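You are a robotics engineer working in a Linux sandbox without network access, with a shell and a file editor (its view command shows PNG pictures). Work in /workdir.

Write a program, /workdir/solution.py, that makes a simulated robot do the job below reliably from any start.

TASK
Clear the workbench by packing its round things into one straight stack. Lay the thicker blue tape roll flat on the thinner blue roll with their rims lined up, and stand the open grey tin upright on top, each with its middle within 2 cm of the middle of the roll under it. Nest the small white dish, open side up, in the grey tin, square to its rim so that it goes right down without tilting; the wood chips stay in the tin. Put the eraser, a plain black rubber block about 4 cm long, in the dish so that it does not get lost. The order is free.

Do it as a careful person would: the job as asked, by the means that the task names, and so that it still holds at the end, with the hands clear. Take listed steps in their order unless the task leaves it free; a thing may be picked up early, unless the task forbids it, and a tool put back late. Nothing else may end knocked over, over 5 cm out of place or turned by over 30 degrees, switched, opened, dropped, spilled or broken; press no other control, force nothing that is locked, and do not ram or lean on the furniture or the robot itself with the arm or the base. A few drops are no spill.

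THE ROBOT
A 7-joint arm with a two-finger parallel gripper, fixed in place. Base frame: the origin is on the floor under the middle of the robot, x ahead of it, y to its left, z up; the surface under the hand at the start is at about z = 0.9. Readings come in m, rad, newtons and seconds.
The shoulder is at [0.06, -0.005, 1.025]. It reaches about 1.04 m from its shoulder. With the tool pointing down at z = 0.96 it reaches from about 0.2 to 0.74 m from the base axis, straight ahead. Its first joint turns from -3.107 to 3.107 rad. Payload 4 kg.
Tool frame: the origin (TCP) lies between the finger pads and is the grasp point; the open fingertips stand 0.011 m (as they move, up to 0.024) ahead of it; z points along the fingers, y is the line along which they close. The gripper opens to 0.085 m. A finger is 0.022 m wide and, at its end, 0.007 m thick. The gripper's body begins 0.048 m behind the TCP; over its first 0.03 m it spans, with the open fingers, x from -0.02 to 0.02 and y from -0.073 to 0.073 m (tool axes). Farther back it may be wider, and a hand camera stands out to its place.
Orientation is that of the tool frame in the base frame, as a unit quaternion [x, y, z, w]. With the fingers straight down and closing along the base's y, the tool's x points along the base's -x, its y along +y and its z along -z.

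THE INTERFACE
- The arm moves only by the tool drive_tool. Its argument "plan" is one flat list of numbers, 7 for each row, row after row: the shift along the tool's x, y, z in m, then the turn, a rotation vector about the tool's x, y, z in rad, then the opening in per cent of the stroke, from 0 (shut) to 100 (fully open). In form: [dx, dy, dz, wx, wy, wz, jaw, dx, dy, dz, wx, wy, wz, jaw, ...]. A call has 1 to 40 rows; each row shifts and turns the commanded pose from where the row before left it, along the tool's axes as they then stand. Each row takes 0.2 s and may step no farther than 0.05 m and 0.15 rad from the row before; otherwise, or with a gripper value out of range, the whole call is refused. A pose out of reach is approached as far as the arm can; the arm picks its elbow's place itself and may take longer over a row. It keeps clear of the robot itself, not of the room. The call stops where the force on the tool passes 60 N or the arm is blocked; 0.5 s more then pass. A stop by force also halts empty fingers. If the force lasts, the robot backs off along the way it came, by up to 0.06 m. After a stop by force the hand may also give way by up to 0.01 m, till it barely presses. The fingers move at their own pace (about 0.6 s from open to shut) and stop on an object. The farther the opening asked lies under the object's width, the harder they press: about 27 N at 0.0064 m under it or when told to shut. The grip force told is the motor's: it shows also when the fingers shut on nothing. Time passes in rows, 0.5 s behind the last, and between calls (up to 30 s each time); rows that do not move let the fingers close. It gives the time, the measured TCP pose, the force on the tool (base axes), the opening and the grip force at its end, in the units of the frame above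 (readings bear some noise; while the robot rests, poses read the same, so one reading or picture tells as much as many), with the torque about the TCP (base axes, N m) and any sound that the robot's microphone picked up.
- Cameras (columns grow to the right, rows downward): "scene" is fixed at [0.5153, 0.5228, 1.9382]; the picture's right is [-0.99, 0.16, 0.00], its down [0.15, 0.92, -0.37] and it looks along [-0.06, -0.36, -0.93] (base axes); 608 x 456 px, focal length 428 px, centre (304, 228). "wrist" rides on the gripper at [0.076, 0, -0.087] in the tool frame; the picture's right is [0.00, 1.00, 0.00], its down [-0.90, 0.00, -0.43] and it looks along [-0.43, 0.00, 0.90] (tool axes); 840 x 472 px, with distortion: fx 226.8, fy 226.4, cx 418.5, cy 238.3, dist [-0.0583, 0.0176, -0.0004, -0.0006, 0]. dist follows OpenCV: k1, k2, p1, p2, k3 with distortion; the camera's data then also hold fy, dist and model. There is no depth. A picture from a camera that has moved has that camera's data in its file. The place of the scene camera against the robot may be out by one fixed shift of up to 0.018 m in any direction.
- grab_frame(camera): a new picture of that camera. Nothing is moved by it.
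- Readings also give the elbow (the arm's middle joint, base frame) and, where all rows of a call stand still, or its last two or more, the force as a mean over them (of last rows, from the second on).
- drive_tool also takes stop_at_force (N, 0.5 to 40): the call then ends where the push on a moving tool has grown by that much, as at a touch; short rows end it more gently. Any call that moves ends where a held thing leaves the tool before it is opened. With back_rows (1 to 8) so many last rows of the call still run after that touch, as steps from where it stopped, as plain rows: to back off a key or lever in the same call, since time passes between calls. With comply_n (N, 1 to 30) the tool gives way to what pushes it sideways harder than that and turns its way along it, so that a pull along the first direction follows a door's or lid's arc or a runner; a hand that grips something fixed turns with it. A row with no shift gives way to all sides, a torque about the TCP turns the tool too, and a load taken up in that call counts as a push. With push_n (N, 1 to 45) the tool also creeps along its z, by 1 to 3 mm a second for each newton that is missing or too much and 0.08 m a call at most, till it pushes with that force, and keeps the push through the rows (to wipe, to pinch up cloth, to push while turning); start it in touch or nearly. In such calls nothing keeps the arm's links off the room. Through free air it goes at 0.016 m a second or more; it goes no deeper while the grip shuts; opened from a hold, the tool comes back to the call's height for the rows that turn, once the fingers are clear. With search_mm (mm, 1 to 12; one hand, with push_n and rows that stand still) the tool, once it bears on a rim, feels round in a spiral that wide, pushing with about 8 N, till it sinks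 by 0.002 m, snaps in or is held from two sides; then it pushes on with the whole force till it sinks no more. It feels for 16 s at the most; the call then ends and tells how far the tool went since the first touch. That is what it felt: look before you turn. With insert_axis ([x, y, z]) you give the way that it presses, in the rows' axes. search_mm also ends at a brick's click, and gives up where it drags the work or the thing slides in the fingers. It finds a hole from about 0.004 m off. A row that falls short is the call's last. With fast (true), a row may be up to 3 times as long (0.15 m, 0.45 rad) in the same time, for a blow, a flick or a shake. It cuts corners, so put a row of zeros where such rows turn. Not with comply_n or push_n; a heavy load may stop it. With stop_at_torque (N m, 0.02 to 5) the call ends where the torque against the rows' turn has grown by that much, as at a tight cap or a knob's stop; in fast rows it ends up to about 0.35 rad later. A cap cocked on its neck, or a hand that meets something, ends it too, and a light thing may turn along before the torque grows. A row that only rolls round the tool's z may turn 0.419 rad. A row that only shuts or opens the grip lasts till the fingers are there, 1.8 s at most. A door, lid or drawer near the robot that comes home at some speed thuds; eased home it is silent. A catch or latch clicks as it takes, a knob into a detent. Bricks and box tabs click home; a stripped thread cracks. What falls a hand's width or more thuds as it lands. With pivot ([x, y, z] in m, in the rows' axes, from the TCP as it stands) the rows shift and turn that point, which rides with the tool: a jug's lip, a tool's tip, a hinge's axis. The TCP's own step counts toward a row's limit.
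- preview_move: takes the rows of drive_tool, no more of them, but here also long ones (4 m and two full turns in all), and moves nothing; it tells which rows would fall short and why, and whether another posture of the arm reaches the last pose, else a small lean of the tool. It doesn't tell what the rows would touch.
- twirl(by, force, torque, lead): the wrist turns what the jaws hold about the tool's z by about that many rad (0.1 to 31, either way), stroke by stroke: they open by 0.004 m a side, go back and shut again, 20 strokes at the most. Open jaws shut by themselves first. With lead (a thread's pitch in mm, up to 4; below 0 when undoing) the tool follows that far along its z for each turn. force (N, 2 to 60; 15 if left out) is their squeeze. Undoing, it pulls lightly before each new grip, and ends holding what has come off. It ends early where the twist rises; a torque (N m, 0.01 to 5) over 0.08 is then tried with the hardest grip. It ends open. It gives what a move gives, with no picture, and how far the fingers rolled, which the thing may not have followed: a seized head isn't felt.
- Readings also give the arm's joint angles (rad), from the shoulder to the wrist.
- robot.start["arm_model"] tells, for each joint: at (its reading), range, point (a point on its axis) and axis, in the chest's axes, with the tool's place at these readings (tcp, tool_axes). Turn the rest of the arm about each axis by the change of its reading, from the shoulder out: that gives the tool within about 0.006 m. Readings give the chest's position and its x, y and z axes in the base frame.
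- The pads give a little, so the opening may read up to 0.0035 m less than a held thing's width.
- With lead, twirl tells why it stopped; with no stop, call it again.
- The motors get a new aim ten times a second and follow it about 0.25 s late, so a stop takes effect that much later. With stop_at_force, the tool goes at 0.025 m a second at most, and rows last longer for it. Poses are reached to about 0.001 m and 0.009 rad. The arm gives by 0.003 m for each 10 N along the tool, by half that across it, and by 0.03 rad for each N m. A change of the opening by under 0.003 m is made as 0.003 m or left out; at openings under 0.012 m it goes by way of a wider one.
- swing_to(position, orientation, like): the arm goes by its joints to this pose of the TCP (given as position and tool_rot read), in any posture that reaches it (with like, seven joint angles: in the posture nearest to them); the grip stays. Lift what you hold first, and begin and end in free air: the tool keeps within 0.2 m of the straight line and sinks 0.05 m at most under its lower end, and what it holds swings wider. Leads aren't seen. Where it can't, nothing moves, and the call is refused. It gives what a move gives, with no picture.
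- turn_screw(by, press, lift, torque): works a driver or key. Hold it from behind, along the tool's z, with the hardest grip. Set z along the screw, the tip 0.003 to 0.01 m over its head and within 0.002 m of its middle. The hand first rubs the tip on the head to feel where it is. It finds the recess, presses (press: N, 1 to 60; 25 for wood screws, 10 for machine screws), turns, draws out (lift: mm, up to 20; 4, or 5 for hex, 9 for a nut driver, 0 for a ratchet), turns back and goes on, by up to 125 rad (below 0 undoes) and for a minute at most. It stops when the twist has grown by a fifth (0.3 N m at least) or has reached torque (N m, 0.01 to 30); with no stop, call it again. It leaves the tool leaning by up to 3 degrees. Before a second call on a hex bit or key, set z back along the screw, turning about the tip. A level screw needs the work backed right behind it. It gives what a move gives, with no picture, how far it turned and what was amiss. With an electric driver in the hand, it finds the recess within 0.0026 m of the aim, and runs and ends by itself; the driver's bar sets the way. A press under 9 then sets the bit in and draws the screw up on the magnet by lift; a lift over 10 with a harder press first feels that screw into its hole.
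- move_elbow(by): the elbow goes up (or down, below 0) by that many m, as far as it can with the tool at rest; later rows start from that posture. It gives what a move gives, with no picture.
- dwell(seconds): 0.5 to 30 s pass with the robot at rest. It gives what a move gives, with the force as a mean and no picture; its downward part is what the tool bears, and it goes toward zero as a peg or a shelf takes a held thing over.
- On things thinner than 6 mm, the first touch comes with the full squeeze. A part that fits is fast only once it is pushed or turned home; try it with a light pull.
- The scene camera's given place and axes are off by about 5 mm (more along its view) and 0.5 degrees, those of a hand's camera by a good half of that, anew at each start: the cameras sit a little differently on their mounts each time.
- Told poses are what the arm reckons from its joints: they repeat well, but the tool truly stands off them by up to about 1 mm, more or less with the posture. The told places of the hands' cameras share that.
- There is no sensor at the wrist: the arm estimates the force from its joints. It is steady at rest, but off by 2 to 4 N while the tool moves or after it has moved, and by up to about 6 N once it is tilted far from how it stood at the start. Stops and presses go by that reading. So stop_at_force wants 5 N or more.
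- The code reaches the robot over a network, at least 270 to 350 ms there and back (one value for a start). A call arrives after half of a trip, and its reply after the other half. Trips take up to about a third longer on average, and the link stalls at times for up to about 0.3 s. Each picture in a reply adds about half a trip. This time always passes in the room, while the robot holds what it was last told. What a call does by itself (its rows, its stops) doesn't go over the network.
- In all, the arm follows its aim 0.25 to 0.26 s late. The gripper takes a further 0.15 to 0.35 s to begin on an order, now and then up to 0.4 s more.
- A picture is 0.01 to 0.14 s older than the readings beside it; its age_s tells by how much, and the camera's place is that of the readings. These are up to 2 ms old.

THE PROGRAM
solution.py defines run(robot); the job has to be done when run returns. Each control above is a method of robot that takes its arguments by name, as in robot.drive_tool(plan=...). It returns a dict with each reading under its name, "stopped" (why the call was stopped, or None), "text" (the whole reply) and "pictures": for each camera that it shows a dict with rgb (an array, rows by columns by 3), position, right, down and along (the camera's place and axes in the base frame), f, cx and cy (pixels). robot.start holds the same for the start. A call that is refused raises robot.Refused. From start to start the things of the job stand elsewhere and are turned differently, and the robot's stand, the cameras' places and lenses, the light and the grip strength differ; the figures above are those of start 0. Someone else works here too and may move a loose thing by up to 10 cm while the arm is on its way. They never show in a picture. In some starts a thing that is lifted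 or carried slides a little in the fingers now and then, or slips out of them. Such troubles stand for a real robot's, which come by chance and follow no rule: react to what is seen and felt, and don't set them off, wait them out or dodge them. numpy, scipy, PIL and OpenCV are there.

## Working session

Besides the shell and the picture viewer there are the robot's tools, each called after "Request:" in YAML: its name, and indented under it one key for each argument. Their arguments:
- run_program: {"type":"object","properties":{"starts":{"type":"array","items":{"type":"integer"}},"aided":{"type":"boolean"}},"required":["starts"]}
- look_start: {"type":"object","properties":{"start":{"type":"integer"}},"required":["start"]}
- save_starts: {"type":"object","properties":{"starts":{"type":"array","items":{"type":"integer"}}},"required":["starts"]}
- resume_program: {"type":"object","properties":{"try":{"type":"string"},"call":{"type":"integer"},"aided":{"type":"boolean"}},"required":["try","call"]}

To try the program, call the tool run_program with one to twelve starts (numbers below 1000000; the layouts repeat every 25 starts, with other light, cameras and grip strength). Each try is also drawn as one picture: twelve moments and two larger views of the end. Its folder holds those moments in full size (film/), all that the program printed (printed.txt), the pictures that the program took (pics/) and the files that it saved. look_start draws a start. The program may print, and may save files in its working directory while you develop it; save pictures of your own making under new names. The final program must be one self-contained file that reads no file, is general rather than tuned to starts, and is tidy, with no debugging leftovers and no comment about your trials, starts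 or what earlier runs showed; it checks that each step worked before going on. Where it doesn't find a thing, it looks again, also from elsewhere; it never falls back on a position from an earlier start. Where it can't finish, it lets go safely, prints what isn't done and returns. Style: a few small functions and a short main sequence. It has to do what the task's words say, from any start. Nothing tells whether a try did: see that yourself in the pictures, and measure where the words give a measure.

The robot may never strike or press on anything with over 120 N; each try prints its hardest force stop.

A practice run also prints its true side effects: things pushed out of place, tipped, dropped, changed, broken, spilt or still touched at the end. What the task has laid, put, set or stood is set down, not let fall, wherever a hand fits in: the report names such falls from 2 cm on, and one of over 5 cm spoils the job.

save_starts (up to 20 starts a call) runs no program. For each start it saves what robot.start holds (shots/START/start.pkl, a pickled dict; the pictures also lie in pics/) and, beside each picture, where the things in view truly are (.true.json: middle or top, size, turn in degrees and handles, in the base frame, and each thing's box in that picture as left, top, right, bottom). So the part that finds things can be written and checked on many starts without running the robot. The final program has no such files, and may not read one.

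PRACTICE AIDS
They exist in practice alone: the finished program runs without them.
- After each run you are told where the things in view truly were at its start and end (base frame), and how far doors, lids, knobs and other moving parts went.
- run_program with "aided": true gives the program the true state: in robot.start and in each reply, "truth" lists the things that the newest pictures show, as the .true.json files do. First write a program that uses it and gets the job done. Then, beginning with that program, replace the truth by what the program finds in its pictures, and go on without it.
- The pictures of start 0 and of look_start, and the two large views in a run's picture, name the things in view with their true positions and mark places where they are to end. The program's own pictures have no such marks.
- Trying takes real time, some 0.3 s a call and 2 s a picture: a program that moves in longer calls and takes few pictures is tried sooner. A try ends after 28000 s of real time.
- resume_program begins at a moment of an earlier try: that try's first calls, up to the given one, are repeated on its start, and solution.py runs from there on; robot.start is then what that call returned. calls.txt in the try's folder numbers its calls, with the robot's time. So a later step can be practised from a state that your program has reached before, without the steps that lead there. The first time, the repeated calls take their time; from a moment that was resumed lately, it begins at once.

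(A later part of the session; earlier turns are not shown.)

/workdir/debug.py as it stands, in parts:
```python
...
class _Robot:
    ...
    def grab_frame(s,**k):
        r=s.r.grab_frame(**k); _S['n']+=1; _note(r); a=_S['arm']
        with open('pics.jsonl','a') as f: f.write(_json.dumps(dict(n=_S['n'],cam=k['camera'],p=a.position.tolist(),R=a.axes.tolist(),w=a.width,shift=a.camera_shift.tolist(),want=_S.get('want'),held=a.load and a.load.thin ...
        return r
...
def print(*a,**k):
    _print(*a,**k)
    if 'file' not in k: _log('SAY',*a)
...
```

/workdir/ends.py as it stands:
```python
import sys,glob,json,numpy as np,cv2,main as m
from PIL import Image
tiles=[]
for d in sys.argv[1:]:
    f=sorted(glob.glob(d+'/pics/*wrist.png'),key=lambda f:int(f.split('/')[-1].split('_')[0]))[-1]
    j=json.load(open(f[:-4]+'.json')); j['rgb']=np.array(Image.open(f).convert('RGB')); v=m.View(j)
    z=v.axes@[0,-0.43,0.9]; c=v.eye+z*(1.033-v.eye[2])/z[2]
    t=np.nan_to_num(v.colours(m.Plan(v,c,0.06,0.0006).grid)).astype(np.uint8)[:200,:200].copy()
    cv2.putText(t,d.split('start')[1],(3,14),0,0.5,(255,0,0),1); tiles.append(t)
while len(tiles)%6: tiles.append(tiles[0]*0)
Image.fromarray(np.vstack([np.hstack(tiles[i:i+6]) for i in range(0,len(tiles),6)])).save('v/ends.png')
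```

View /workdir/v/m.png

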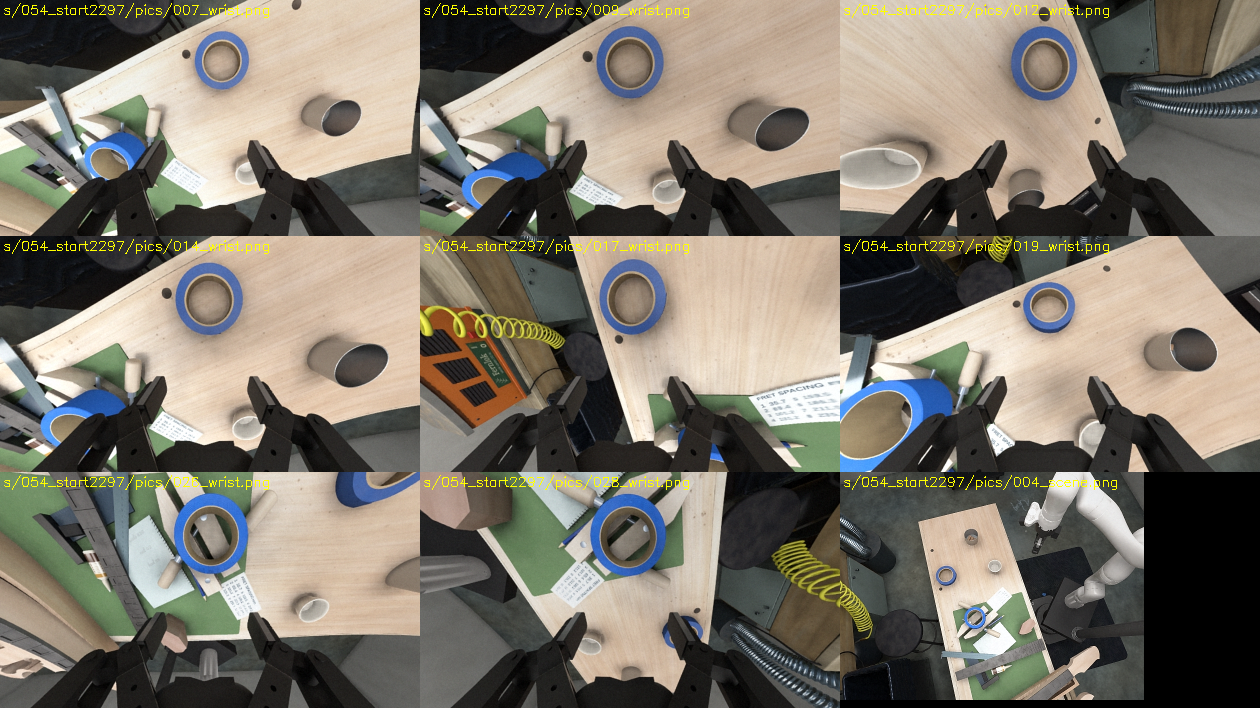

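Request:
run_program:
  starts: [3001,3028,3055,3082,3109,3136,3163,3190,3217,3244,3271,3298]

```text
start 3001: the program ran to its end; ended at 226 s after 119 calls; force stops 0; side effects: none; picture: runs/055_start3001/film.png
truly, at the start (base frame, m): blue masking tape roll middle [0.48, 0.37, 0.971], turned -45.0 degrees; masking tape middle [0.76, 0.092, 0.912], turned 121.0 degrees; scrap tin middle [0.574, -0.048, 0.93], turned 3.0 degrees; white oil dish middle [0.605, 0.205, 0.918], turned 21.0 degrees; black eraser middle [0.303, 0.592, 0.914], turned -39.0 degrees; fret spacing card middle [0.425, 0.211, 0.902], turned -107.0 degrees; wood chip middle [0.573, -0.03, 0.908], turned 11.0 degrees; wood chip middle [0.574, -0.048, 0.908], turned 7.0 degrees; wood chip middle [0.575, -0.066, 0.908], turned 3.0 degrees; mahogany offcut middle [0.228, 0.282, 0.933], turned -90.0 degrees; blue pencil middle [0.381, 0.32, 0.906], turned -117.0 degrees; outer handscrew handle middle [0.553, 0.333, 0.926], turned to -0.0 degrees (shut 0.0, open 360.0); wooden handscrew clamp middle [0.438, 0.387, 0.925], turned -108.0 degrees; inner handscrew handle middle [0.38, 0.39, 0.927], turned to -0.0 degrees (shut 0.0, open 360.0); handscrew jaw middle [0.49, 0.386, 0.925], turned to -0.0 degrees (shut -12.0, open 38.0); blue bar clamp middle [0.46, -0.049, 0.734], turned -45.0 degrees
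truly, at the end (base frame, m): blue masking tape roll middle [0.764, 0.093, 0.949], turned -78.0 degrees; masking tape middle [0.76, 0.092, 0.912], turned 121.0 degrees; scrap tin middle [0.765, 0.089, 1.003], turned 13.0 degrees; white oil dish middle [0.767, 0.087, 1.017], turned 10.0 degrees; black eraser middle [0.766, 0.086, 1.009], turned -171.0 degrees; fret spacing card middle [0.425, 0.211, 0.902], turned -107.0 degrees; outer handscrew handle middle [0.553, 0.333, 0.926], turned to -0.0 degrees (shut 0.0, open 360.0); blue pencil middle [0.381, 0.32, 0.906], turned -117.0 degrees; handscrew jaw middle [0.49, 0.386, 0.925], turned to -0.0 degrees (shut -12.0, open 38.0); wooden handscrew clamp middle [0.438, 0.387, 0.925], turned -108.0 degrees; mahogany offcut middle [0.228, 0.282, 0.933], turned -90.0 degrees; inner handscrew handle middle [0.38, 0.39, 0.927], turned to 0.0 degrees (shut 0.0, open 360.0)
truly, parts that move: outer handscrew handle turns from 0 (shut) to 360 (open) degrees: -0 at the start, -0 to -0 on the way, -0 at the end; inner handscrew handle turns from 0 (shut) to 360 (open) degrees: -0 at the start, -0 to -0 on the way, 0 at the end; handscrew jaw turns from -12 (shut) to 38 (open) degrees: -0 at the start, -0 to -0 on the way, -0 at the end; blue bar clamp pad slides from 0 (shut) to 25 (open) mm: -0 at the start, -0 to -0 on the way, -0 at the end; blue bar clamp jaw slides from 0 (shut) to 420 (open) mm: 0 at the start, 0 to 0 on the way, 0 at the end; blue bar clamp handle turns from 0 (shut) to 360 (open) degrees: -0 at the start, -0 to -0 on the way, -0 at the end; grey bar clamp handle turns from 0 (shut) to 360 (open) degrees: 0 at the start, 0 to 0 on the way, 0 at the end; grey bar clamp jaw slides from 0 (shut) to 420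 (open) mm: 0 at the start, 0 to 0 on the way, 0 at the end
Done.

start 3028: the program ran to its end; ended at 226 s after 118 calls; force stops 0; side effects: none; picture: runs/055_start3028/film.png
truly, at the start (base frame, m): blue masking tape roll middle [0.445, 0.405, 0.971], turned -45.0 degrees; masking tape middle [0.585, 0.184, 0.912], turned 29.0 degrees; scrap tin middle [0.732, -0.032, 0.93], turned 10.0 degrees; white oil dish middle [0.496, -0.001, 0.918], turned 3.0 degrees; black eraser middle [0.268, 0.627, 0.914], turned -39.0 degrees
truly, at the end (base frame, m): blue masking tape roll middle [0.585, 0.186, 0.949], turned -65.0 degrees; masking tape middle [0.585, 0.184, 0.912], turned 29.0 degrees; scrap tin middle [0.587, 0.181, 1.003], turned 33.0 degrees; white oil dish middle [0.587, 0.181, 1.018], turned 24.0 degrees; black eraser middle [0.587, 0.18, 1.01], turned -158.0 degrees; fret spacing card middle [0.389, 0.246, 0.902], turned -107.0 degrees; outer handscrew handle middle [0.518, 0.369, 0.926], turned to -0.0 degrees (shut 0.0, open 360.0); blue pencil middle [0.346, 0.356, 0.906], turned -117.0 degrees; handscrew jaw middle [0.455, 0.421, 0.925], turned to -0.0 degrees (shut -12.0, open 38.0); wooden handscrew clamp middle [0.402, 0.422, 0.925], turned -108.0 degrees; inner handscrew handle middle [0.345, 0.425, 0.927], turned to -0.0 degrees (shut 0.0, open 360.0); mahogany offcut middle [0.193, 0.317, 0.933], turned -90.0 degrees
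truly, parts that move: outer handscrew handle turns from 0 (shut) to 360 (open) degrees: -0 at the start, -0 to -0 on the way, -0 at the end; handscrew jaw turns from -12 (shut) to 38 (open) degrees: -0 at the start, -0 to -0 on the way, -0 at the end; inner handscrew handle turns from 0 (shut) to 360 (open) degrees: -0 at the start, -0 to -0 on the way, -0 at the end
Done.

start 3055: the program ran to its end; ended at 218 s after 118 calls; force stops 0; side effects: none; picture: runs/055_start3055/film.png
truly, at the start (base frame, m): blue masking tape roll middle [0.48, 0.37, 0.971], turned -45.0 degrees; masking tape middle [0.786, 0.058, 0.912], turned -65.0 degrees; scrap tin middle [0.672, -0.025, 0.93], turned -172.0 degrees; white oil dish middle [0.643, 0.17, 0.918], turned -33.0 degrees; black eraser middle [0.303, 0.592, 0.914], turned -39.0 degrees; mahogany offcut middle [0.228, 0.281, 0.933], turned -90.0 degrees; inner handscrew handle middle [0.38, 0.39, 0.927], turned to -0.0 degrees (shut 0.0, open 360.0); blue pencil middle [0.381, 0.32, 0.906], turned -117.0 degrees; spiral notepad middle [0.336, 0.428, 0.905], turned -111.0 degrees; loose ebony fretboard middle [0.268, 0.483, 0.912], turned -132.0 degrees; wooden handscrew clamp middle [0.438, 0.387, 0.925], turned -108.0 degrees; fret spacing card middle [0.425, 0.21, 0.902], turned -107.0 degrees; green bench mat middle [0.247, 0.483, 0.901], turned -45.0 degrees; small glue bottle middle [0.246, 0.52, 0.911], turned -133.0 degrees; handscrew jaw middle [0.49, 0.386, 0.925], turned to -0.0 degrees (shut -12.0, open 38.0); guitar neck middle [0.041, 0.516, 0.976], turned 63.0 degrees
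truly, at the end (base frame, m): blue masking tape roll middle [0.787, 0.058, 0.949], turned -77.0 degrees; masking tape middle [0.786, 0.058, 0.912], turned -65.0 degrees; scrap tin middle [0.788, 0.053, 1.003], turned -164.0 degrees; white oil dish middle [0.788, 0.053, 1.015], turned -36.0 degrees; black eraser middle [0.79, 0.054, 1.006], turned -165.0 degrees; fret spacing card middle [0.425, 0.21, 0.902], turned -107.0 degrees; outer handscrew handle middle [0.553, 0.333, 0.926], turned to -0.0 degrees (shut 0.0, open 360.0); blue pencil middle [0.381, 0.32, 0.906], turned -117.0 degrees; handscrew jaw middle [0.49, 0.386, 0.925], turned to -0.0 degrees (shut -12.0, open 38.0); wooden handscrew clamp middle [0.438, 0.387, 0.925], turned -108.0 degrees
truly, parts that move: inner handscrew handle turns from 0 (shut) to 360 (open) degrees: -0 at the start, -0 to -0 on the way, 0 at the end; handscrew jaw turns from -12 (shut) to 38 (open) degrees: -0 at the start, -0 to -0 on the way, -0 at the end; outer handscrew handle turns from 0 (shut) to 360 (open) degrees: -0 at the start, -0 to -0 on the way, -0 at the end; blue bar clamp handle turns from 0 (shut) to 360 (open) degrees: -0 at the start, -0 to -0 on the way, -0 at the end; blue bar clamp jaw slides from 0 (shut) to 420 (open) mm: 0 at the start, 0 to 0 on the way, 0 at the end; grey bar clamp handle turns from 0 (shut) to 360 (open) degrees: 0 at the start, 0 to 0 on the way, 0 at the end; grey bar clamp jaw slides from 0 (shut) to 420 (open) mm: 0 at the start, 0 to 0 on the way, 0 at the end
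Done.

start 3082: the program ran to its end; ended at 238 s after 125 calls; force stops 0; side effects: none; picture: runs/055_start3082/film.png
truly, at the start (base frame, m): blue masking tape roll middle [0.48, 0.37, 0.971], turned -45.0 degrees; masking tape middle [0.691, 0.308, 0.912], turned -52.0 degrees; scrap tin middle [0.794, 0.082, 0.93], turned -115.0 degrees; white oil dish middle [0.585, -0.007, 0.918], turned -112.0 degrees; black eraser middle [0.303, 0.592, 0.914], turned -39.0 degrees; mahogany offcut middle [0.228, 0.282, 0.933], turned -90.0 degrees; blue pencil middle [0.381, 0.32, 0.906], turned -117.0 degrees; inner handscrew handle middle [0.38, 0.39, 0.927], turned to -0.0 degrees (shut 0.0, open 360.0); fret spacing card middle [0.425, 0.211, 0.902], turned -107.0 degrees; wooden handscrew clamp middle [0.438, 0.387, 0.925], turned -108.0 degrees; spiral notepad middle [0.336, 0.429, 0.905], turned -111.0 degrees; loose ebony fretboard middle [0.268, 0.483, 0.912], turned -132.0 degrees; handscrew jaw middle [0.49, 0.386, 0.925], turned to -0.0 degrees (shut -12.0, open 38.0); green bench mat middle [0.247, 0.483, 0.901], turned -45.0 degrees; outer handscrew handle middle [0.553, 0.333, 0.926], turned to -0.0 degrees (shut 0.0, open 360.0); small glue bottle middle [0.246, 0.52, 0.911], turned -133.0 degrees
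truly, at the end (base frame, m): blue masking tape roll middle [0.692, 0.31, 0.949], turned -57.0 degrees; masking tape middle [0.691, 0.308, 0.912], turned -52.0 degrees; scrap tin middle [0.694, 0.303, 1.003], turned -97.0 degrees; white oil dish middle [0.694, 0.303, 1.018], turned -87.0 degrees; black eraser middle [0.693, 0.302, 1.01], turned -155.0 degrees; fret spacing card middle [0.425, 0.211, 0.902], turned -107.0 degrees; outer handscrew handle middle [0.553, 0.333, 0.926], turned to -0.0 degrees (shut 0.0, open 360.0); blue pencil middle [0.381, 0.32, 0.906], turned -117.0 degrees; wooden handscrew clamp middle [0.438, 0.387, 0.925], turned -108.0 degrees; handscrew jaw middle [0.49, 0.386, 0.925], turned to -0.0 degrees (shut -12.0, open 38.0); inner handscrew handle middle [0.38, 0.39, 0.927], turned to 0.0 degrees (shut 0.0, open 360.0); mahogany offcut middle [0.228, 0.282, 0.933], turned -90.0 degrees; spiral notepad middle [0.336, 0.429, 0.905], turned -111.0 degrees
truly, parts that move: inner handscrew handle turns from 0 (shut) to 360 (open) degrees: -0 at the start, -0 to -0 on the way, 0 at the end; handscrew jaw turns from -12 (shut) to 38 (open) degrees: -0 at the start, -0 to -0 on the way, -0 at the end; outer handscrew handle turns from 0 (shut) to 360 (open) degrees: -0 at the start, -0 to -0 on the way, -0 at the end
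Done.

start 3109: the program ran to its end; ended at 214 s after 120 calls; force stops 0; side effects: none; picture: runs/055_start3109/film.png
truly, at the start (base frame, m): blue masking tape roll middle [0.48, 0.441, 0.971], turned -45.0 degrees; masking tape middle [0.677, 0.303, 0.912], turned 97.0 degrees; scrap tin middle [0.794, 0.127, 0.93], turned 61.0 degrees; white oil dish middle [0.549, 0.149, 0.918], turned 29.0 degrees; black eraser middle [0.303, 0.663, 0.914], turned -39.0 degrees; mahogany offcut middle [0.228, 0.352, 0.933], turned -90.0 degrees; loose ebony fretboard middle [0.268, 0.554, 0.912], turned -132.0 degrees; inner handscrew handle middle [0.38, 0.461, 0.927], turned to -0.0 degrees (shut 0.0, open 360.0); blue pencil middle [0.381, 0.391, 0.906], turned -117.0 degrees; spiral notepad middle [0.336, 0.499, 0.905], turned -111.0 degrees; green bench mat middle [0.247, 0.554, 0.901], turned -45.0 degrees; guitar neck middle [0.04, 0.587, 0.976], turned 63.0 degrees; fret spacing card middle [0.425, 0.281, 0.902], turned -107.0 degrees; wooden handscrew clamp middle [0.438, 0.458, 0.925], turned -108.0 degrees; small glue bottle middle [0.246, 0.591, 0.911], turned -133.0 degrees; handscrew jaw middle [0.49, 0.456, 0.925], turned to -0.0 degrees (shut -12.0, open 38.0)
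truly, at the end (base frame, m): blue masking tape roll middle [0.679, 0.302, 0.949], turned -61.0 degrees; masking tape middle [0.677, 0.303, 0.912], turned 97.0 degrees; scrap tin middle [0.683, 0.297, 1.003], turned 76.0 degrees; white oil dish middle [0.683, 0.297, 1.015], turned 25.0 degrees; black eraser middle [0.683, 0.295, 1.006], turned -168.0 degrees; fret spacing card middle [0.425, 0.281, 0.902], turned -107.0 degrees; outer handscrew handle middle [0.553, 0.404, 0.926], turned to -0.0 degrees (shut 0.0, open 360.0); blue pencil middle [0.381, 0.391, 0.906], turned -117.0 degrees; wooden handscrew clamp middle [0.438, 0.458, 0.925], turned -108.0 degrees; handscrew jaw middle [0.49, 0.456, 0.925], turned to -0.0 degrees (shut -12.0, open 38.0); mahogany offcut middle [0.228, 0.352, 0.933], turned -90.0 degrees; inner handscrew handle middle [0.38, 0.461, 0.927], turned to 0.0 degrees (shut 0.0, open 360.0); spiral notepad middle [0.336, 0.499, 0.905], turned -111.0 degrees
truly, parts that move: inner handscrew handle turns from 0 (shut) to 360 (open) degrees: -0 at the start, -0 to -0 on the way, 0 at the end; handscrew jaw turns from -12 (shut) to 38 (open) degrees: -0 at the start, -0 to -0 on the way, -0 at the end; outer handscrew handle turns from 0 (shut) to 360 (open) degrees: -0 at the start, -0 to -0 on the way, -0 at the end
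Done.

start 3136: the program ran to its end; ended at 224 s after 122 calls; force stops 0; side effects: none; picture: runs/055_start3136/film.png
truly, at the start (base frame, m): blue masking tape roll middle [0.511, -0.339, 0.971], turned -135.0 degrees; masking tape middle [0.255, -0.714, 0.912], turned 26.0 degrees; scrap tin middle [0.05, -0.583, 0.93], turned 15.0 degrees; white oil dish middle [0.218, -0.423, 0.918], turned -86.0 degrees; black eraser middle [0.733, -0.162, 0.914], turned -129.0 degrees; wood chip middle [0.045, -0.566, 0.908], turned 23.0 degrees; wood chip middle [0.05, -0.583, 0.908], turned 19.0 degrees; wood chip middle [0.055, -0.601, 0.908], turned 15.0 degrees; fret spacing card middle [0.352, -0.283, 0.902], turned 163.0 degrees; blue bar clamp pad middle [0.032, -0.379, 0.747], slid to -0.0 (shut 0.0, open 0.025)
truly, at the end (base frame, m): blue masking tape roll middle [0.257, -0.713, 0.949], turned -167.0 degrees; masking tape middle [0.255, -0.714, 0.912], turned 26.0 degrees; scrap tin middle [0.252, -0.716, 1.003], turned 30.0 degrees; white oil dish middle [0.252, -0.715, 1.015], turned -99.0 degrees; black eraser middle [0.251, -0.714, 1.006], turned 99.0 degrees; fret spacing card middle [0.352, -0.283, 0.902], turned 163.0 degrees; outer handscrew handle middle [0.475, -0.412, 0.926], turned to -0.0 degrees (shut 0.0, open 360.0)
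truly, parts that move: blue bar clamp pad slides from 0 (shut) to 25 (open) mm: -0 at the start, -0 to -0 on the way, -0 at the end; outer handscrew handle turns from 0 (shut) to 360 (open) degrees: -0 at the start, -0 to -0 on the way, -0 at the end; handscrew jaw turns from -12 (shut) to 38 (open) degrees: -0 at the start, -0 to -0 on the way, -0 at the end; inner handscrew handle turns from 0 (shut) to 360 (open) degrees: -0 at the start, -0 to -0 on the way, 0 at the end
Done.

start 3163: the program ran to its end; ended at 231 s after 121 calls; force stops 0; side effects: none; picture: runs/055_start3163/film.png
truly, at the start (base frame, m): blue masking tape roll middle [0.516, 0.405, 0.971], turned -45.0 degrees; masking tape middle [0.827, 0.178, 0.912], turned 92.0 degrees; scrap tin middle [0.798, 0.013, 0.93], turned -134.0 degrees; white oil dish middle [0.56, 0.064, 0.918], turned -27.0 degrees; black eraser middle [0.339, 0.627, 0.914], turned -39.0 degrees; fret spacing card middle [0.46, 0.246, 0.902], turned -107.0 degrees; mahogany offcut middle [0.263, 0.317, 0.933], turned -90.0 degrees; blue pencil middle [0.417, 0.356, 0.906], turned -117.0 degrees; inner handscrew handle middle [0.416, 0.425, 0.927], turned to -0.0 degrees (shut 0.0, open 360.0); wooden handscrew clamp middle [0.473, 0.422, 0.925], turned -108.0 degrees; handscrew jaw middle [0.526, 0.421, 0.925], turned to -0.0 degrees (shut -12.0, open 38.0); outer handscrew handle middle [0.588, 0.369, 0.926], turned to -0.0 degrees (shut 0.0, open 360.0); spiral notepad middle [0.371, 0.464, 0.905], turned -111.0 degrees; loose ebony fretboard middle [0.304, 0.518, 0.912], turned -132.0 degrees; green bench mat middle [0.282, 0.519, 0.901], turned -45.0 degrees; small glue bottle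 middle [0.282, 0.555, 0.911], turned -133.0 degrees
truly, at the end (base frame, m): blue masking tape roll middle [0.828, 0.179, 0.949], turned -68.0 degrees; masking tape middle [0.827, 0.178, 0.912], turned 92.0 degrees; scrap tin middle [0.83, 0.174, 1.003], turned -122.0 degrees; white oil dish middle [0.829, 0.173, 1.014], turned -19.0 degrees; black eraser middle [0.83, 0.173, 1.005], turned -164.0 degrees; fret spacing card middle [0.46, 0.246, 0.902], turned -107.0 degrees; outer handscrew handle middle [0.588, 0.369, 0.926], turned to -0.0 degrees (shut 0.0, open 360.0); blue pencil middle [0.417, 0.356, 0.906], turned -117.0 degrees; mahogany offcut middle [0.263, 0.317, 0.933], turned -90.0 degrees; wooden handscrew clamp middle [0.473, 0.422, 0.925], turned -108.0 degrees; handscrew jaw middle [0.526, 0.421, 0.925], turned to -0.0 degrees (shut -12.0, open 38.0); inner handscrew handle middle [0.416, 0.425, 0.927], turned to 0.0 degrees (shut 0.0, open 360.0)
truly, parts that move: inner handscrew handle turns from 0 (shut) to 360 (open) degrees: -0 at the start, -0 to -0 on the way, 0 at the end; handscrew jaw turns from -12 (shut) to 38 (open) degrees: -0 at the start, -0 to -0 on the way, -0 at the end; outer handscrew handle turns from 0 (shut) to 360 (open) degrees: -0 at the start, -0 to -0 on the way, -0 at the end
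Done.

start 3190: the program ran to its end; ended at 215 s after 118 calls; force stops 0; side effects: none; picture: runs/055_start3190/film.png
truly, at the start (base frame, m): blue masking tape roll middle [0.445, 0.405, 0.971], turned -45.0 degrees; masking tape middle [0.682, 0.099, 0.912], turned 50.0 degrees; scrap tin middle [0.517, 0.015, 0.93], turned -174.0 degrees; white oil dish middle [0.458, 0.125, 0.918], turned -142.0 degrees; black eraser middle [0.268, 0.627, 0.914], turned -39.0 degrees; mahogany offcut middle [0.193, 0.317, 0.933], turned -90.0 degrees; fret spacing card middle [0.389, 0.246, 0.902], turned -107.0 degrees; blue pencil middle [0.346, 0.356, 0.906], turned -117.0 degrees; inner handscrew handle middle [0.345, 0.425, 0.927], turned to -0.0 degrees (shut 0.0, open 360.0); wooden handscrew clamp middle [0.402, 0.422, 0.925], turned -108.0 degrees; spiral notepad middle [0.301, 0.464, 0.905], turned -111.0 degrees; handscrew jaw middle [0.455, 0.421, 0.925], turned to -0.0 degrees (shut -12.0, open 38.0); outer handscrew handle middle [0.518, 0.369, 0.926], turned to -0.0 degrees (shut 0.0, open 360.0); loose ebony fretboard middle [0.233, 0.518, 0.912], turned -132.0 degrees; green bench mat middle [0.212, 0.519, 0.901], turned -45.0 degrees; small glue bottle middle [0.211, 0.555, 0.911], turned -133.0 degrees
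truly, at the end (base frame, m): blue masking tape roll middle [0.68, 0.099, 0.949], turned -79.0 degrees; masking tape middle [0.682, 0.099, 0.912], turned 50.0 degrees; scrap tin middle [0.68, 0.095, 1.003], turned -166.0 degrees; white oil dish middle [0.681, 0.095, 1.016], turned -142.0 degrees; black eraser middle [0.681, 0.097, 1.008], turned -162.0 degrees; fret spacing card middle [0.389, 0.246, 0.902], turned -107.0 degrees; outer handscrew handle middle [0.518, 0.369, 0.926], turned to -0.0 degrees (shut 0.0, open 360.0); blue pencil middle [0.346, 0.356, 0.906], turned -117.0 degrees; handscrew jaw middle [0.455, 0.421, 0.925], turned to -0.0 degrees (shut -12.0, open 38.0)
truly, parts that move: inner handscrew handle turns from 0 (shut) to 360 (open) degrees: -0 at the start, -0 to -0 on the way, -0 at the end; handscrew jaw turns from -12 (shut) to 38 (open) degrees: -0 at the start, -0 to -0 on the way, -0 at the end; outer handscrew handle turns from 0 (shut) to 360 (open) degrees: -0 at the start, -0 to -0 on the way, -0 at the end
Done.

start 3217: the program ran to its end; ended at 212 s after 107 calls; force stops 0; side effects: none; picture: runs/055_start3217/film.png
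truly, at the start (base frame, m): blue masking tape roll middle [0.48, 0.441, 0.971], turned -45.0 degrees; masking tape middle [0.791, 0.283, 0.912], turned 149.0 degrees; scrap tin middle [0.79, -0.046, 0.93], turned 123.0 degrees; white oil dish middle [0.657, 0.211, 0.918], turned -52.0 degrees; black eraser middle [0.303, 0.663, 0.914], turned -39.0 degrees; fret spacing card middle [0.425, 0.281, 0.902], turned -107.0 degrees; blue pencil middle [0.381, 0.391, 0.906], turned -117.0 degrees; mahogany offcut middle [0.228, 0.352, 0.933], turned -90.0 degrees; wooden handscrew clamp middle [0.438, 0.457, 0.925], turned -108.0 degrees; inner handscrew handle middle [0.38, 0.461, 0.927], turned to -0.0 degrees (shut 0.0, open 360.0); outer handscrew handle middle [0.553, 0.404, 0.926], turned to -0.0 degrees (shut 0.0, open 360.0); handscrew jaw middle [0.49, 0.456, 0.925], turned to -0.0 degrees (shut -12.0, open 38.0); spiral notepad middle [0.336, 0.499, 0.905], turned -111.0 degrees; loose ebony fretboard middle [0.268, 0.554, 0.912], turned -132.0 degrees; green bench mat middle [0.247, 0.554, 0.901], turned -45.0 degrees; small glue bottle middle [0.246, 0.591, 0.911], turned -133.0 degrees
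truly, at the end (base frame, m): blue masking tape roll middle [0.791, 0.283, 0.949], turned -65.0 degrees; masking tape middle [0.791, 0.283, 0.912], turned 149.0 degrees; scrap tin middle [0.793, 0.278, 1.003], turned 148.0 degrees; white oil dish middle [0.793, 0.278, 1.015], turned -57.0 degrees; black eraser middle [0.795, 0.278, 1.006], turned -166.0 degrees; fret spacing card middle [0.425, 0.281, 0.902], turned -107.0 degrees; outer handscrew handle middle [0.553, 0.404, 0.926], turned to -0.0 degrees (shut 0.0, open 360.0); blue pencil middle [0.381, 0.391, 0.906], turned -117.0 degrees; wooden handscrew clamp middle [0.438, 0.457, 0.925], turned -108.0 degrees; handscrew jaw middle [0.49, 0.456, 0.925], turned to -0.0 degrees (shut -12.0, open 38.0); mahogany offcut middle [0.228, 0.352, 0.933], turned -90.0 degrees; inner handscrew handle middle [0.38, 0.461, 0.927], turned to 0.0 degrees (shut 0.0, open 360.0)
truly, parts that move: inner handscrew handle turns from 0 (shut) to 360 (open) degrees: -0 at the start, -0 to -0 on the way, 0 at the end; outer handscrew handle turns from 0 (shut) to 360 (open) degrees: -0 at the start, -0 to -0 on the way, -0 at the end; handscrew jaw turns from -12 (shut) to 38 (open) degrees: -0 at the start, -0 to -0 on the way, -0 at the end
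Setback: stopped in row 5: the held thing left the tool; the commanded pose is now the measured one
Done.

start 3244: the program ran to its end; ended at 223 s after 118 calls; force stops 0; side effects: none; picture: runs/055_start3244/film.png
truly, at the start (base frame, m): blue masking tape roll middle [0.48, 0.37, 0.971], turned -45.0 degrees; masking tape middle [0.682, 0.298, 0.912], turned -45.0 degrees; scrap tin middle [0.747, -0.009, 0.93], turned 165.0 degrees; white oil dish middle [0.528, 0.032, 0.918], turned 82.0 degrees; black eraser middle [0.303, 0.592, 0.914], turned -39.0 degrees
truly, at the end (base frame, m): blue masking tape roll middle [0.683, 0.3, 0.949], turned -58.0 degrees; masking tape middle [0.682, 0.298, 0.912], turned -45.0 degrees; scrap tin middle [0.684, 0.295, 1.003], turned -173.0 degrees; white oil dish middle [0.684, 0.295, 1.018], turned 102.0 degrees; black eraser middle [0.684, 0.296, 1.01], turned -156.0 degrees; fret spacing card middle [0.425, 0.211, 0.902], turned -107.0 degrees; outer handscrew handle middle [0.553, 0.333, 0.926], turned to -0.0 degrees (shut 0.0, open 360.0); blue pencil middle [0.381, 0.32, 0.906], turned -117.0 degrees; wooden handscrew clamp middle [0.438, 0.387, 0.925], turned -108.0 degrees; handscrew jaw middle [0.49, 0.386, 0.925], turned to -0.0 degrees (shut -12.0, open 38.0); inner handscrew handle middle [0.38, 0.39, 0.927], turned to 0.0 degrees (shut 0.0, open 360.0); mahogany offcut middle [0.228, 0.282, 0.933], turned -90.0 degrees; spiral notepad middle [0.336, 0.429, 0.905], turned -111.0 degrees
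truly, parts that move: outer handscrew handle turns from 0 (shut) to 360 (open) degrees: -0 at the start, -0 to -0 on the way, -0 at the end; handscrew jaw turns from -12 (shut) to 38 (open) degrees: -0 at the start, -0 to -0 on the way, -0 at the end; inner handscrew handle turns from 0 (shut) to 360 (open) degrees: -0 at the start, -0 to -0 on the way, 0 at the end
Done.

start 3271: the program ran to its end; ended at 233 s after 122 calls; force stops 0; side effects: none; picture: runs/055_start3271/film.png
truly, at the start (base frame, m): blue masking tape roll middle [0.516, 0.405, 0.971], turned -45.0 degrees; masking tape middle [0.784, 0.308, 0.912], turned -15.0 degrees; scrap tin middle [0.751, -0.107, 0.93], turned -134.0 degrees; white oil dish middle [0.68, 0.16, 0.918], turned -23.0 degrees; black eraser middle [0.338, 0.627, 0.914], turned -39.0 degrees; fret spacing card middle [0.46, 0.246, 0.902], turned -107.0 degrees; mahogany offcut middle [0.263, 0.317, 0.933], turned -90.0 degrees; blue pencil middle [0.416, 0.356, 0.906], turned -117.0 degrees; inner handscrew handle middle [0.416, 0.425, 0.927], turned to -0.0 degrees (shut 0.0, open 360.0); wooden handscrew clamp middle [0.473, 0.422, 0.925], turned -108.0 degrees; outer handscrew handle middle [0.588, 0.369, 0.926], turned to -0.0 degrees (shut 0.0, open 360.0); handscrew jaw middle [0.525, 0.421, 0.925], turned to -0.0 degrees (shut -12.0, open 38.0); spiral notepad middle [0.371, 0.464, 0.905], turned -111.0 degrees
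truly, at the end (base frame, m): blue masking tape roll middle [0.785, 0.306, 0.949], turned -57.0 degrees; masking tape middle [0.784, 0.308, 0.912], turned -15.0 degrees; scrap tin middle [0.785, 0.3, 1.003], turned -105.0 degrees; white oil dish middle [0.785, 0.3, 1.018], turned -21.0 degrees; black eraser middle [0.784, 0.299, 1.01], turned -163.0 degrees; fret spacing card middle [0.46, 0.246, 0.902], turned -107.0 degrees; blue pencil middle [0.416, 0.356, 0.906], turned -117.0 degrees; outer handscrew handle middle [0.588, 0.369, 0.926], turned to -0.0 degrees (shut 0.0, open 360.0); mahogany offcut middle [0.263, 0.317, 0.933], turned -90.0 degrees; wooden handscrew clamp middle [0.473, 0.422, 0.925], turned -108.0 degrees; handscrew jaw middle [0.525, 0.421, 0.925], turned to -0.0 degrees (shut -12.0, open 38.0); inner handscrew handle middle [0.416, 0.425, 0.927], turned to 0.0 degrees (shut 0.0, open 360.0); spiral notepad middle [0.371, 0.464, 0.905], turned -111.0 degrees
truly, parts that move: inner handscrew handle turns from 0 (shut) to 360 (open) degrees: -0 at the start, -0 to -0 on the way, 0 at the end; outer handscrew handle turns from 0 (shut) to 360 (open) degrees: -0 at the start, -0 to -0 on the way, -0 at the end; handscrew jaw turns from -12 (shut) to 38 (open) degrees: -0 at the start, -0 to -0 on the way, -0 at the end
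Done.

start 3298: the program ran to its end; ended at 243 s after 123 calls; force stops 0; side effects: none; picture: runs/055_start3298/film.png
truly, at the start (base frame, m): blue masking tape roll middle [0.48, 0.37, 0.971], turned -45.0 degrees; masking tape middle [0.714, 0.116, 0.912], turned 54.0 degrees; scrap tin middle [0.688, -0.159, 0.93], turned 52.0 degrees; white oil dish middle [0.496, 0.031, 0.918], turned -114.0 degrees; black eraser middle [0.303, 0.592, 0.914], turned -39.0 degrees; blue pencil middle [0.381, 0.32, 0.906], turned -117.0 degrees; fret spacing card middle [0.425, 0.211, 0.902], turned -107.0 degrees; inner handscrew handle middle [0.38, 0.39, 0.927], turned to -0.0 degrees (shut 0.0, open 360.0); wooden handscrew clamp middle [0.438, 0.387, 0.925], turned -108.0 degrees; mahogany offcut middle [0.228, 0.282, 0.933], turned -90.0 degrees; handscrew jaw middle [0.49, 0.386, 0.925], turned to -0.0 degrees (shut -12.0, open 38.0); outer handscrew handle middle [0.553, 0.333, 0.926], turned to -0.0 degrees (shut 0.0, open 360.0); spiral notepad middle [0.336, 0.429, 0.905], turned -111.0 degrees; loose ebony fretboard middle [0.268, 0.483, 0.912], turned -132.0 degrees; green bench mat middle [0.247, 0.483, 0.901], turned -45.0 degrees; steel hook rule middle [0.41, 0.545, 0.907], turned -154.0 degrees
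truly, at the end (base frame, m): blue masking tape roll middle [0.716, 0.117, 0.949], turned -74.0 degrees; masking tape middle [0.714, 0.116, 0.912], turned 54.0 degrees; scrap tin middle [0.717, 0.11, 1.003], turned 76.0 degrees; white oil dish middle [0.717, 0.11, 1.015], turned -104.0 degrees; black eraser middle [0.718, 0.109, 1.006], turned -165.0 degrees; fret spacing card middle [0.425, 0.211, 0.902], turned -107.0 degrees; outer handscrew handle middle [0.553, 0.333, 0.926], turned to 0.0 degrees (shut 0.0, open 360.0); blue pencil middle [0.381, 0.32, 0.906], turned -117.0 degrees; handscrew jaw middle [0.49, 0.386, 0.925], turned to 0.0 degrees (shut -12.0, open 38.0); wooden handscrew clamp middle [0.438, 0.387, 0.925], turned -108.0 degrees; mahogany offcut middle [0.228, 0.282, 0.933], turned -90.0 degrees; inner handscrew handle middle [0.38, 0.39, 0.927], turned to 0.0 degrees (shut 0.0, open 360.0)
truly, parts that move: inner handscrew handle turns from 0 (shut) to 360 (open) degrees: -0 at the start, -0 to -0 on the way, 0 at the end; handscrew jaw turns from -12 (shut) to 38 (open) degrees: -0 at the start, -0 to -0 on the way, 0 at the end; outer handscrew handle turns from 0 (shut) to 360 (open) degrees: -0 at the start, -0 to -0 on the way, 0 at the end
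Done.
```

```bash
cd /workdir && python3 ends.py runs/055*; python3 - <<'E'
t=0
for l in open('runs/055_start3217/calls.txt').read().splitlines()[74:]:
    print(l,end=' | ')
E
echo; for r in runs/054_start2081 runs/041_start720 runs/040_start720; do [ -d $r ] && echo $r $(wc -l < $r/calls.txt); done; grep -l "held thing left" runs/*/log.txt | while read f; do echo == $f; grep -B7 -m1 "SAY.*held thing left" $f | cut -c1-210; done | head -70
```

```text
75 148.7 s drive_tool | 76 151.3 s drive_tool | 77 152.7 s drive_tool | 78 154.4 s drive_tool | 79 155.6 s drive_tool | 80 157.1 s drive_tool | 81 157.4 s grab_frame | 82 159.8 s drive_tool | 83 162.8 s drive_tool | 84 166.4 s drive_tool | 85 168.2 s drive_tool | 86 169.7 s drive_tool | 87 172.4 s drive_tool | 88 174.6 s swing_to | 89 177.5 s drive_tool | 90 177.8 s grab_frame | 91 179.8 s drive_tool | 92 184.3 s drive_tool | 93 186.6 s drive_tool | 94 188.8 s drive_tool | 95 190.3 s drive_tool | 96 191.9 s drive_tool | 97 194.6 s drive_tool | 98 195.0 s grab_frame | 99 197.8 s drive_tool | 100 199.2 s drive_tool | 101 202.3 s drive_tool | 102 203.8 s drive_tool | 103 205.4 s drive_tool | 104 207.0 s drive_tool | 105 208.5 s drive_tool | 106 208.8 s grab_frame | 107 212.1 s drive_tool | 
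runs/054_start2081 118
runs/041_start720 115
== runs/010_start12/log.txt
== runs/010_start24/log.txt
== runs/012_start24/log.txt
== runs/014_start6/log.txt
== runs/015_start10/log.txt
== runs/015_start20/log.txt
== runs/015_start25/log.txt
== runs/016_start20/log.txt
== runs/017_start17/log.txt
== runs/020_start33/log.txt
== runs/020_start35/log.txt
191.8    fit tin moved [-0.1  3.  -8.3] err [-0.7  0.4 -8.3] share 0.99
191.8 FOUND tin [0.7173 0.0833 0.96  ] err [-0.7  0.3 -0. ] chips 0.00 dark 0.21 calls 3
194.6   mv 105   [0.7252 0.0771 1.0396] F [-0.4, 2.3, -0.6] w 0.0653 j [ 0.3  0.9  0.8  0.5 -0.6  1.7 -0.6]  
197.6   mv 106 G [0.725  0.0782 0.9988] F [-0.7, 2.7, 2.1] w 0.0653 j [ 0.3  1.   0.7  0.6 -0.5  1.6 -0.6]  
201.3   mv 107 G [0.7255 0.078  0.9781] F [-0.5, 1.7, 15.2] w 0.064 j [ 0.4  0.9  0.7  0.7 -0.5  1.5 -0.5]  
201.3 SETTLE -inf - PRESS dish [0.718, 0.083, 0.942] t1 | tin [0.718, 0.083, 0.93] t0
202.7   mv 108   [0.725  0.0781 1.0057] F [0.4, 0.9, 2.1] w 0.0653 j [ 0.3  0.9  0.7  0.6 -0.5  1.6 -0.6] stopped in row 3: the held thing left the tool; the commanded pose is now the measured one 
202.7 SAY Setback: stopped in row 3: the held thing left the tool; the commanded pose is now the measured one
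== runs/026_start121/log.txt
== runs/030_start138/log.txt
== runs/030_start139/log.txt
== runs/030_start145/log.txt
154.9    fit tin moved [ 2.5 -0.5 -8.3] err [-1.  -1.4 -8.3] share 1.00
154.9 FOUND tin [ 0.6188 -0.1164  0.96  ] err [-1.2 -1.4 -0. ] chips 0.00 dark 0.19 calls 3
157.5   mv 85   [ 0.6239 -0.1232  1.0393] F [-0.4, -0.3, 0.0] w 0.0672 j [ 0.3  0.8  1.2  1.1 -0.7  1.6 -0.3]  
160.5   mv 86 G [ 0.6237 -0.1234  0.9977] F [1.3, 1.3, 1.5] w 0.0672 j [ 0.4  0.8  1.2  1.2 -0.8  1.5 -0.2]  
163.8   mv 87 G [ 0.6237 -0.1245  0.9772] F [0.2, -1.7, 0.6] w 0.0744 j [ 0.4  0.9  1.2  1.2 -0.8  1.5 -0.2] stopped in row 11: the force on the tool changed by as much  
163.8 SETTLE -1.1 - PRESS dish [0.621, -0.115, 0.942] t2 | tin [0.621, -0.115, 0.93] t0
164.7   mv 88   [ 0.6233 -0.1239  0.9799] F [0.0, -1.2, 0.0] w 0.0672 j [ 0.4  0.9  1.2  1.2 -0.8  1.5 -0.2] stopped in row 1: the held thing left the tool; the commande 
164.7 SAY Setback: stopped in row 1: the held thing left the tool; the commanded pose is now the measured one
== runs/042_start512/log.txt
261.8    fit tin moved [ -0.8  -0.2 -12.4] err [  0.3   0.1 -12.4] share 0.95
261.8 FOUND tin [ 0.7335 -0.0297  0.96  ] err [ 0.5  0.3 -0. ] chips 0.00 dark 0.20 calls 3
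264.6   mv 135   [ 0.7392 -0.0247  1.0387] F [-0.8, 1.6, -0.4] w 0.0672 j [-0.   0.9  0.2  0.5 -0.3  1.6  0.8]  
267.7   mv 136 G [ 0.7388 -0.0238  0.9981] F [-0.7, -0.8, 1.6] w 0.0672 j [-0.   0.9  0.2  0.6 -0.3  1.6  0.8]  
271.6   mv 137 G [ 0.7379 -0.0225  0.9772] F [-2.8, 0.8, 13.5] w 0.0648 j [-0.   0.9  0.2  0.6 -0.3  1.5  0.9]  
271.6 SETTLE -1.4 - PRESS dish [0.733, -0.029, 0.94] t3 | tin [0.733, -0.03, 0.93] t0
272.9   mv 138   [ 0.7394 -0.0238  0.9777] F [0.3, -0.2, 1.5] w 0.0648 j [-0.   0.9  0.2  0.6 -0.3  1.5  0.9] stopped in row 3: the held thing left the tool; the commande 
272.9 SAY Setback: stopped in row 3: the held thing left the tool; the commanded pose is now the measured one
== runs/042_start590/log.txt
== runs/043_start798/log.txt
== runs/048_start1082/log.txt
== runs/052_start1082/log.txt
== runs/052_start772/log.txt
== runs/053_start1163/log.txt
180.9    fit tin moved [  0.7   3.  -10. ] err [  0.8   3.1 -10. ] share 0.97
180.9 FOUND tin [0.7992 0.017  0.96  ] err [ 0.2  3.  -0. ] chips 0.00 dark 0.19 calls 3
183.6   mv 92   [0.8018 0.0203 1.0415] F [0.0, -0.4, 1.2] w 0.0672 g 0.1 held None j [-0.   0.9  0.3  0.5 -0.6  1.5  1. ]  
186.4   mv 93 G [0.8019 0.019  1.    ] F [-1.4, -0.1, 3.8] w 0.0672 g 0.0 held None j [-0.   1.   0.3  0.5 -0.6  1.4  1. ]  
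189.9   mv 94 G [0.8    0.0219 0.9808] F [-3.7, -0.7, 14.7] w 0.0652 g 5.5 held None j [ 0.   1.   0.4  0.6 -0.6  1.4  1. ]  
189.9 SETTLE 0.6 - PRESS dish [0.798, 0.015, 0.941] t3 | tin [0.799, 0.014, 0.93] t0
191.4   mv 95   [0.8019 0.0204 0.985 ] F [-0.8, -1.2, 1.0] w 0.0652 g 0.1 held None j [ 0.   1.   0.4  0.6 -0.6  1.4  1. ] stopped in row 4: the held thing left the tool; the commande 
191.4 SAY Setback: stopped in row 4: the held thing left the tool; the commanded pose is now the measured one
```

View /workdir/v/ends.png

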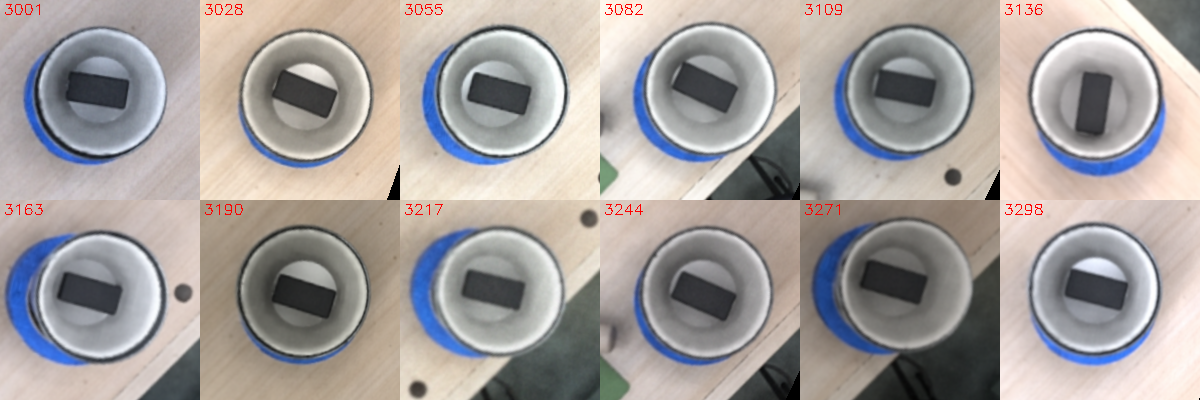

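```bash
cd /workdir && tail -n 48 runs/055_start3001/calls.txt | tr '\n' '|'; echo; cat > peek.py <<'E'
def run(robot):
    r = robot.grab_frame(camera='wrist')
    for t in r['truth']:
        if t['name'] in ('scrap tin', 'white oil dish'):
            print(t)
E
cp peek.py solution.py
```

```text
72 141.1 s drive_tool|73 143.3 s drive_tool|74 144.8 s drive_tool|75 146.2 s drive_tool|76 147.9 s drive_tool|77 150.4 s drive_tool|78 150.8 s grab_frame|79 152.3 s drive_tool|80 155.6 s drive_tool|81 158.3 s drive_tool|82 159.8 s drive_tool|83 161.5 s drive_tool|84 162.8 s drive_tool|85 164.0 s drive_tool|86 164.4 s grab_frame|87 166.7 s drive_tool|88 169.8 s drive_tool|89 172.9 s drive_tool|90 174.6 s drive_tool|91 176.0 s drive_tool|92 178.1 s drive_tool|93 178.4 s grab_frame|94 180.7 s drive_tool|95 183.8 s drive_tool|96 187.2 s drive_tool|97 189.6 s drive_tool|98 191.1 s drive_tool|99 193.2 s drive_tool|100 193.6 s grab_frame|101 194.9 s drive_tool|102 195.3 s grab_frame|103 196.8 s drive_tool|104 201.2 s drive_tool|105 203.5 s drive_tool|106 205.0 s drive_tool|107 206.4 s drive_tool|108 208.1 s drive_tool|109 209.9 s drive_tool|110 210.3 s grab_frame|111 212.2 s drive_tool|112 213.7 s drive_tool|113 216.5 s drive_tool|114 218.0 s drive_tool|115 219.7 s drive_tool|116 221.4 s drive_tool|117 223.0 s drive_tool|118 223.4 s grab_frame|119 225.7 s drive_tool|
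```

Request:
resume_program:
  try: "055_start3001"
  call: 118
  aided: true

```text
start 3001: the program ran to its end; ended at 224 s after 1 calls; force stops 0; side effects: none; picture: runs/056_start3001/film.png
truly, at the start (base frame, m): blue masking tape roll middle [0.48, 0.37, 0.971], turned -45.0 degrees; masking tape middle [0.76, 0.092, 0.912], turned 121.0 degrees; scrap tin middle [0.574, -0.048, 0.93], turned 3.0 degrees; white oil dish middle [0.605, 0.205, 0.918], turned 21.0 degrees; black eraser middle [0.303, 0.592, 0.914], turned -39.0 degrees; fret spacing card middle [0.425, 0.211, 0.902], turned -107.0 degrees; wood chip middle [0.573, -0.03, 0.908], turned 11.0 degrees; wood chip middle [0.574, -0.048, 0.908], turned 7.0 degrees; wood chip middle [0.575, -0.066, 0.908], turned 3.0 degrees; mahogany offcut middle [0.228, 0.282, 0.933], turned -90.0 degrees; blue pencil middle [0.381, 0.32, 0.906], turned -117.0 degrees; outer handscrew handle middle [0.553, 0.333, 0.926], turned to -0.0 degrees (shut 0.0, open 360.0); wooden handscrew clamp middle [0.438, 0.387, 0.925], turned -108.0 degrees; inner handscrew handle middle [0.38, 0.39, 0.927], turned to -0.0 degrees (shut 0.0, open 360.0); handscrew jaw middle [0.49, 0.386, 0.925], turned to -0.0 degrees (shut -12.0, open 38.0); blue bar clamp middle [0.46, -0.049, 0.734], turned -45.0 degrees
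truly, at the end (base frame, m): blue masking tape roll middle [0.764, 0.093, 0.949], turned -78.0 degrees; masking tape middle [0.76, 0.092, 0.912], turned 121.0 degrees; scrap tin middle [0.765, 0.089, 1.003], turned 13.0 degrees; white oil dish middle [0.767, 0.087, 1.017], turned 10.0 degrees; black eraser middle [0.766, 0.086, 1.009], turned -171.0 degrees; outer handscrew handle middle [0.553, 0.333, 0.926], turned to -0.0 degrees (shut 0.0, open 360.0); fret spacing card middle [0.425, 0.211, 0.902], turned -107.0 degrees; handscrew jaw middle [0.49, 0.386, 0.925], turned to -0.0 degrees (shut -12.0, open 38.0); wooden handscrew clamp middle [0.438, 0.387, 0.925], turned -108.0 degrees; blue pencil middle [0.381, 0.32, 0.906], turned -117.0 degrees
truly, parts that move: outer handscrew handle turns from 0 (shut) to 360 (open) degrees: -0 at the start, -0 to -0 on the way, -0 at the end; inner handscrew handle turns from 0 (shut) to 360 (open) degrees: -0 at the start, -0 to -0 on the way, 0 at the end; handscrew jaw turns from -12 (shut) to 38 (open) degrees: -0 at the start, -0 to -0 on the way, -0 at the end; blue bar clamp pad slides from 0 (shut) to 25 (open) mm: -0 at the start, -0 to -0 on the way, -0 at the end; blue bar clamp jaw slides from 0 (shut) to 420 (open) mm: 0 at the start, 0 to 0 on the way, 0 at the end; blue bar clamp handle turns from 0 (shut) to 360 (open) degrees: -0 at the start, -0 to -0 on the way, -0 at the end; grey bar clamp handle turns from 0 (shut) to 360 (open) degrees: 0 at the start, 0 to 0 on the way, 0 at the end; grey bar clamp jaw slides from 0 (shut) to 420 (open) mm: 0 at the start, 0 to 0 on the way, 0 at the end
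{'name': 'scrap tin', 'centre': [0.765, 0.089, 1.003], 'size': [0.08, 0.078, 0.06], 'yaw': 13.0, 'tilt': 0, 'foot_top_z': [0.973, 1.033]}
{'name': 'white oil dish', 'centre': [0.767, 0.087, 1.017], 'size': [0.074, 0.072, 0.037], 'yaw': 10.0, 'tilt': 6, 'foot_top_z': [0.993, 1.041]}
```

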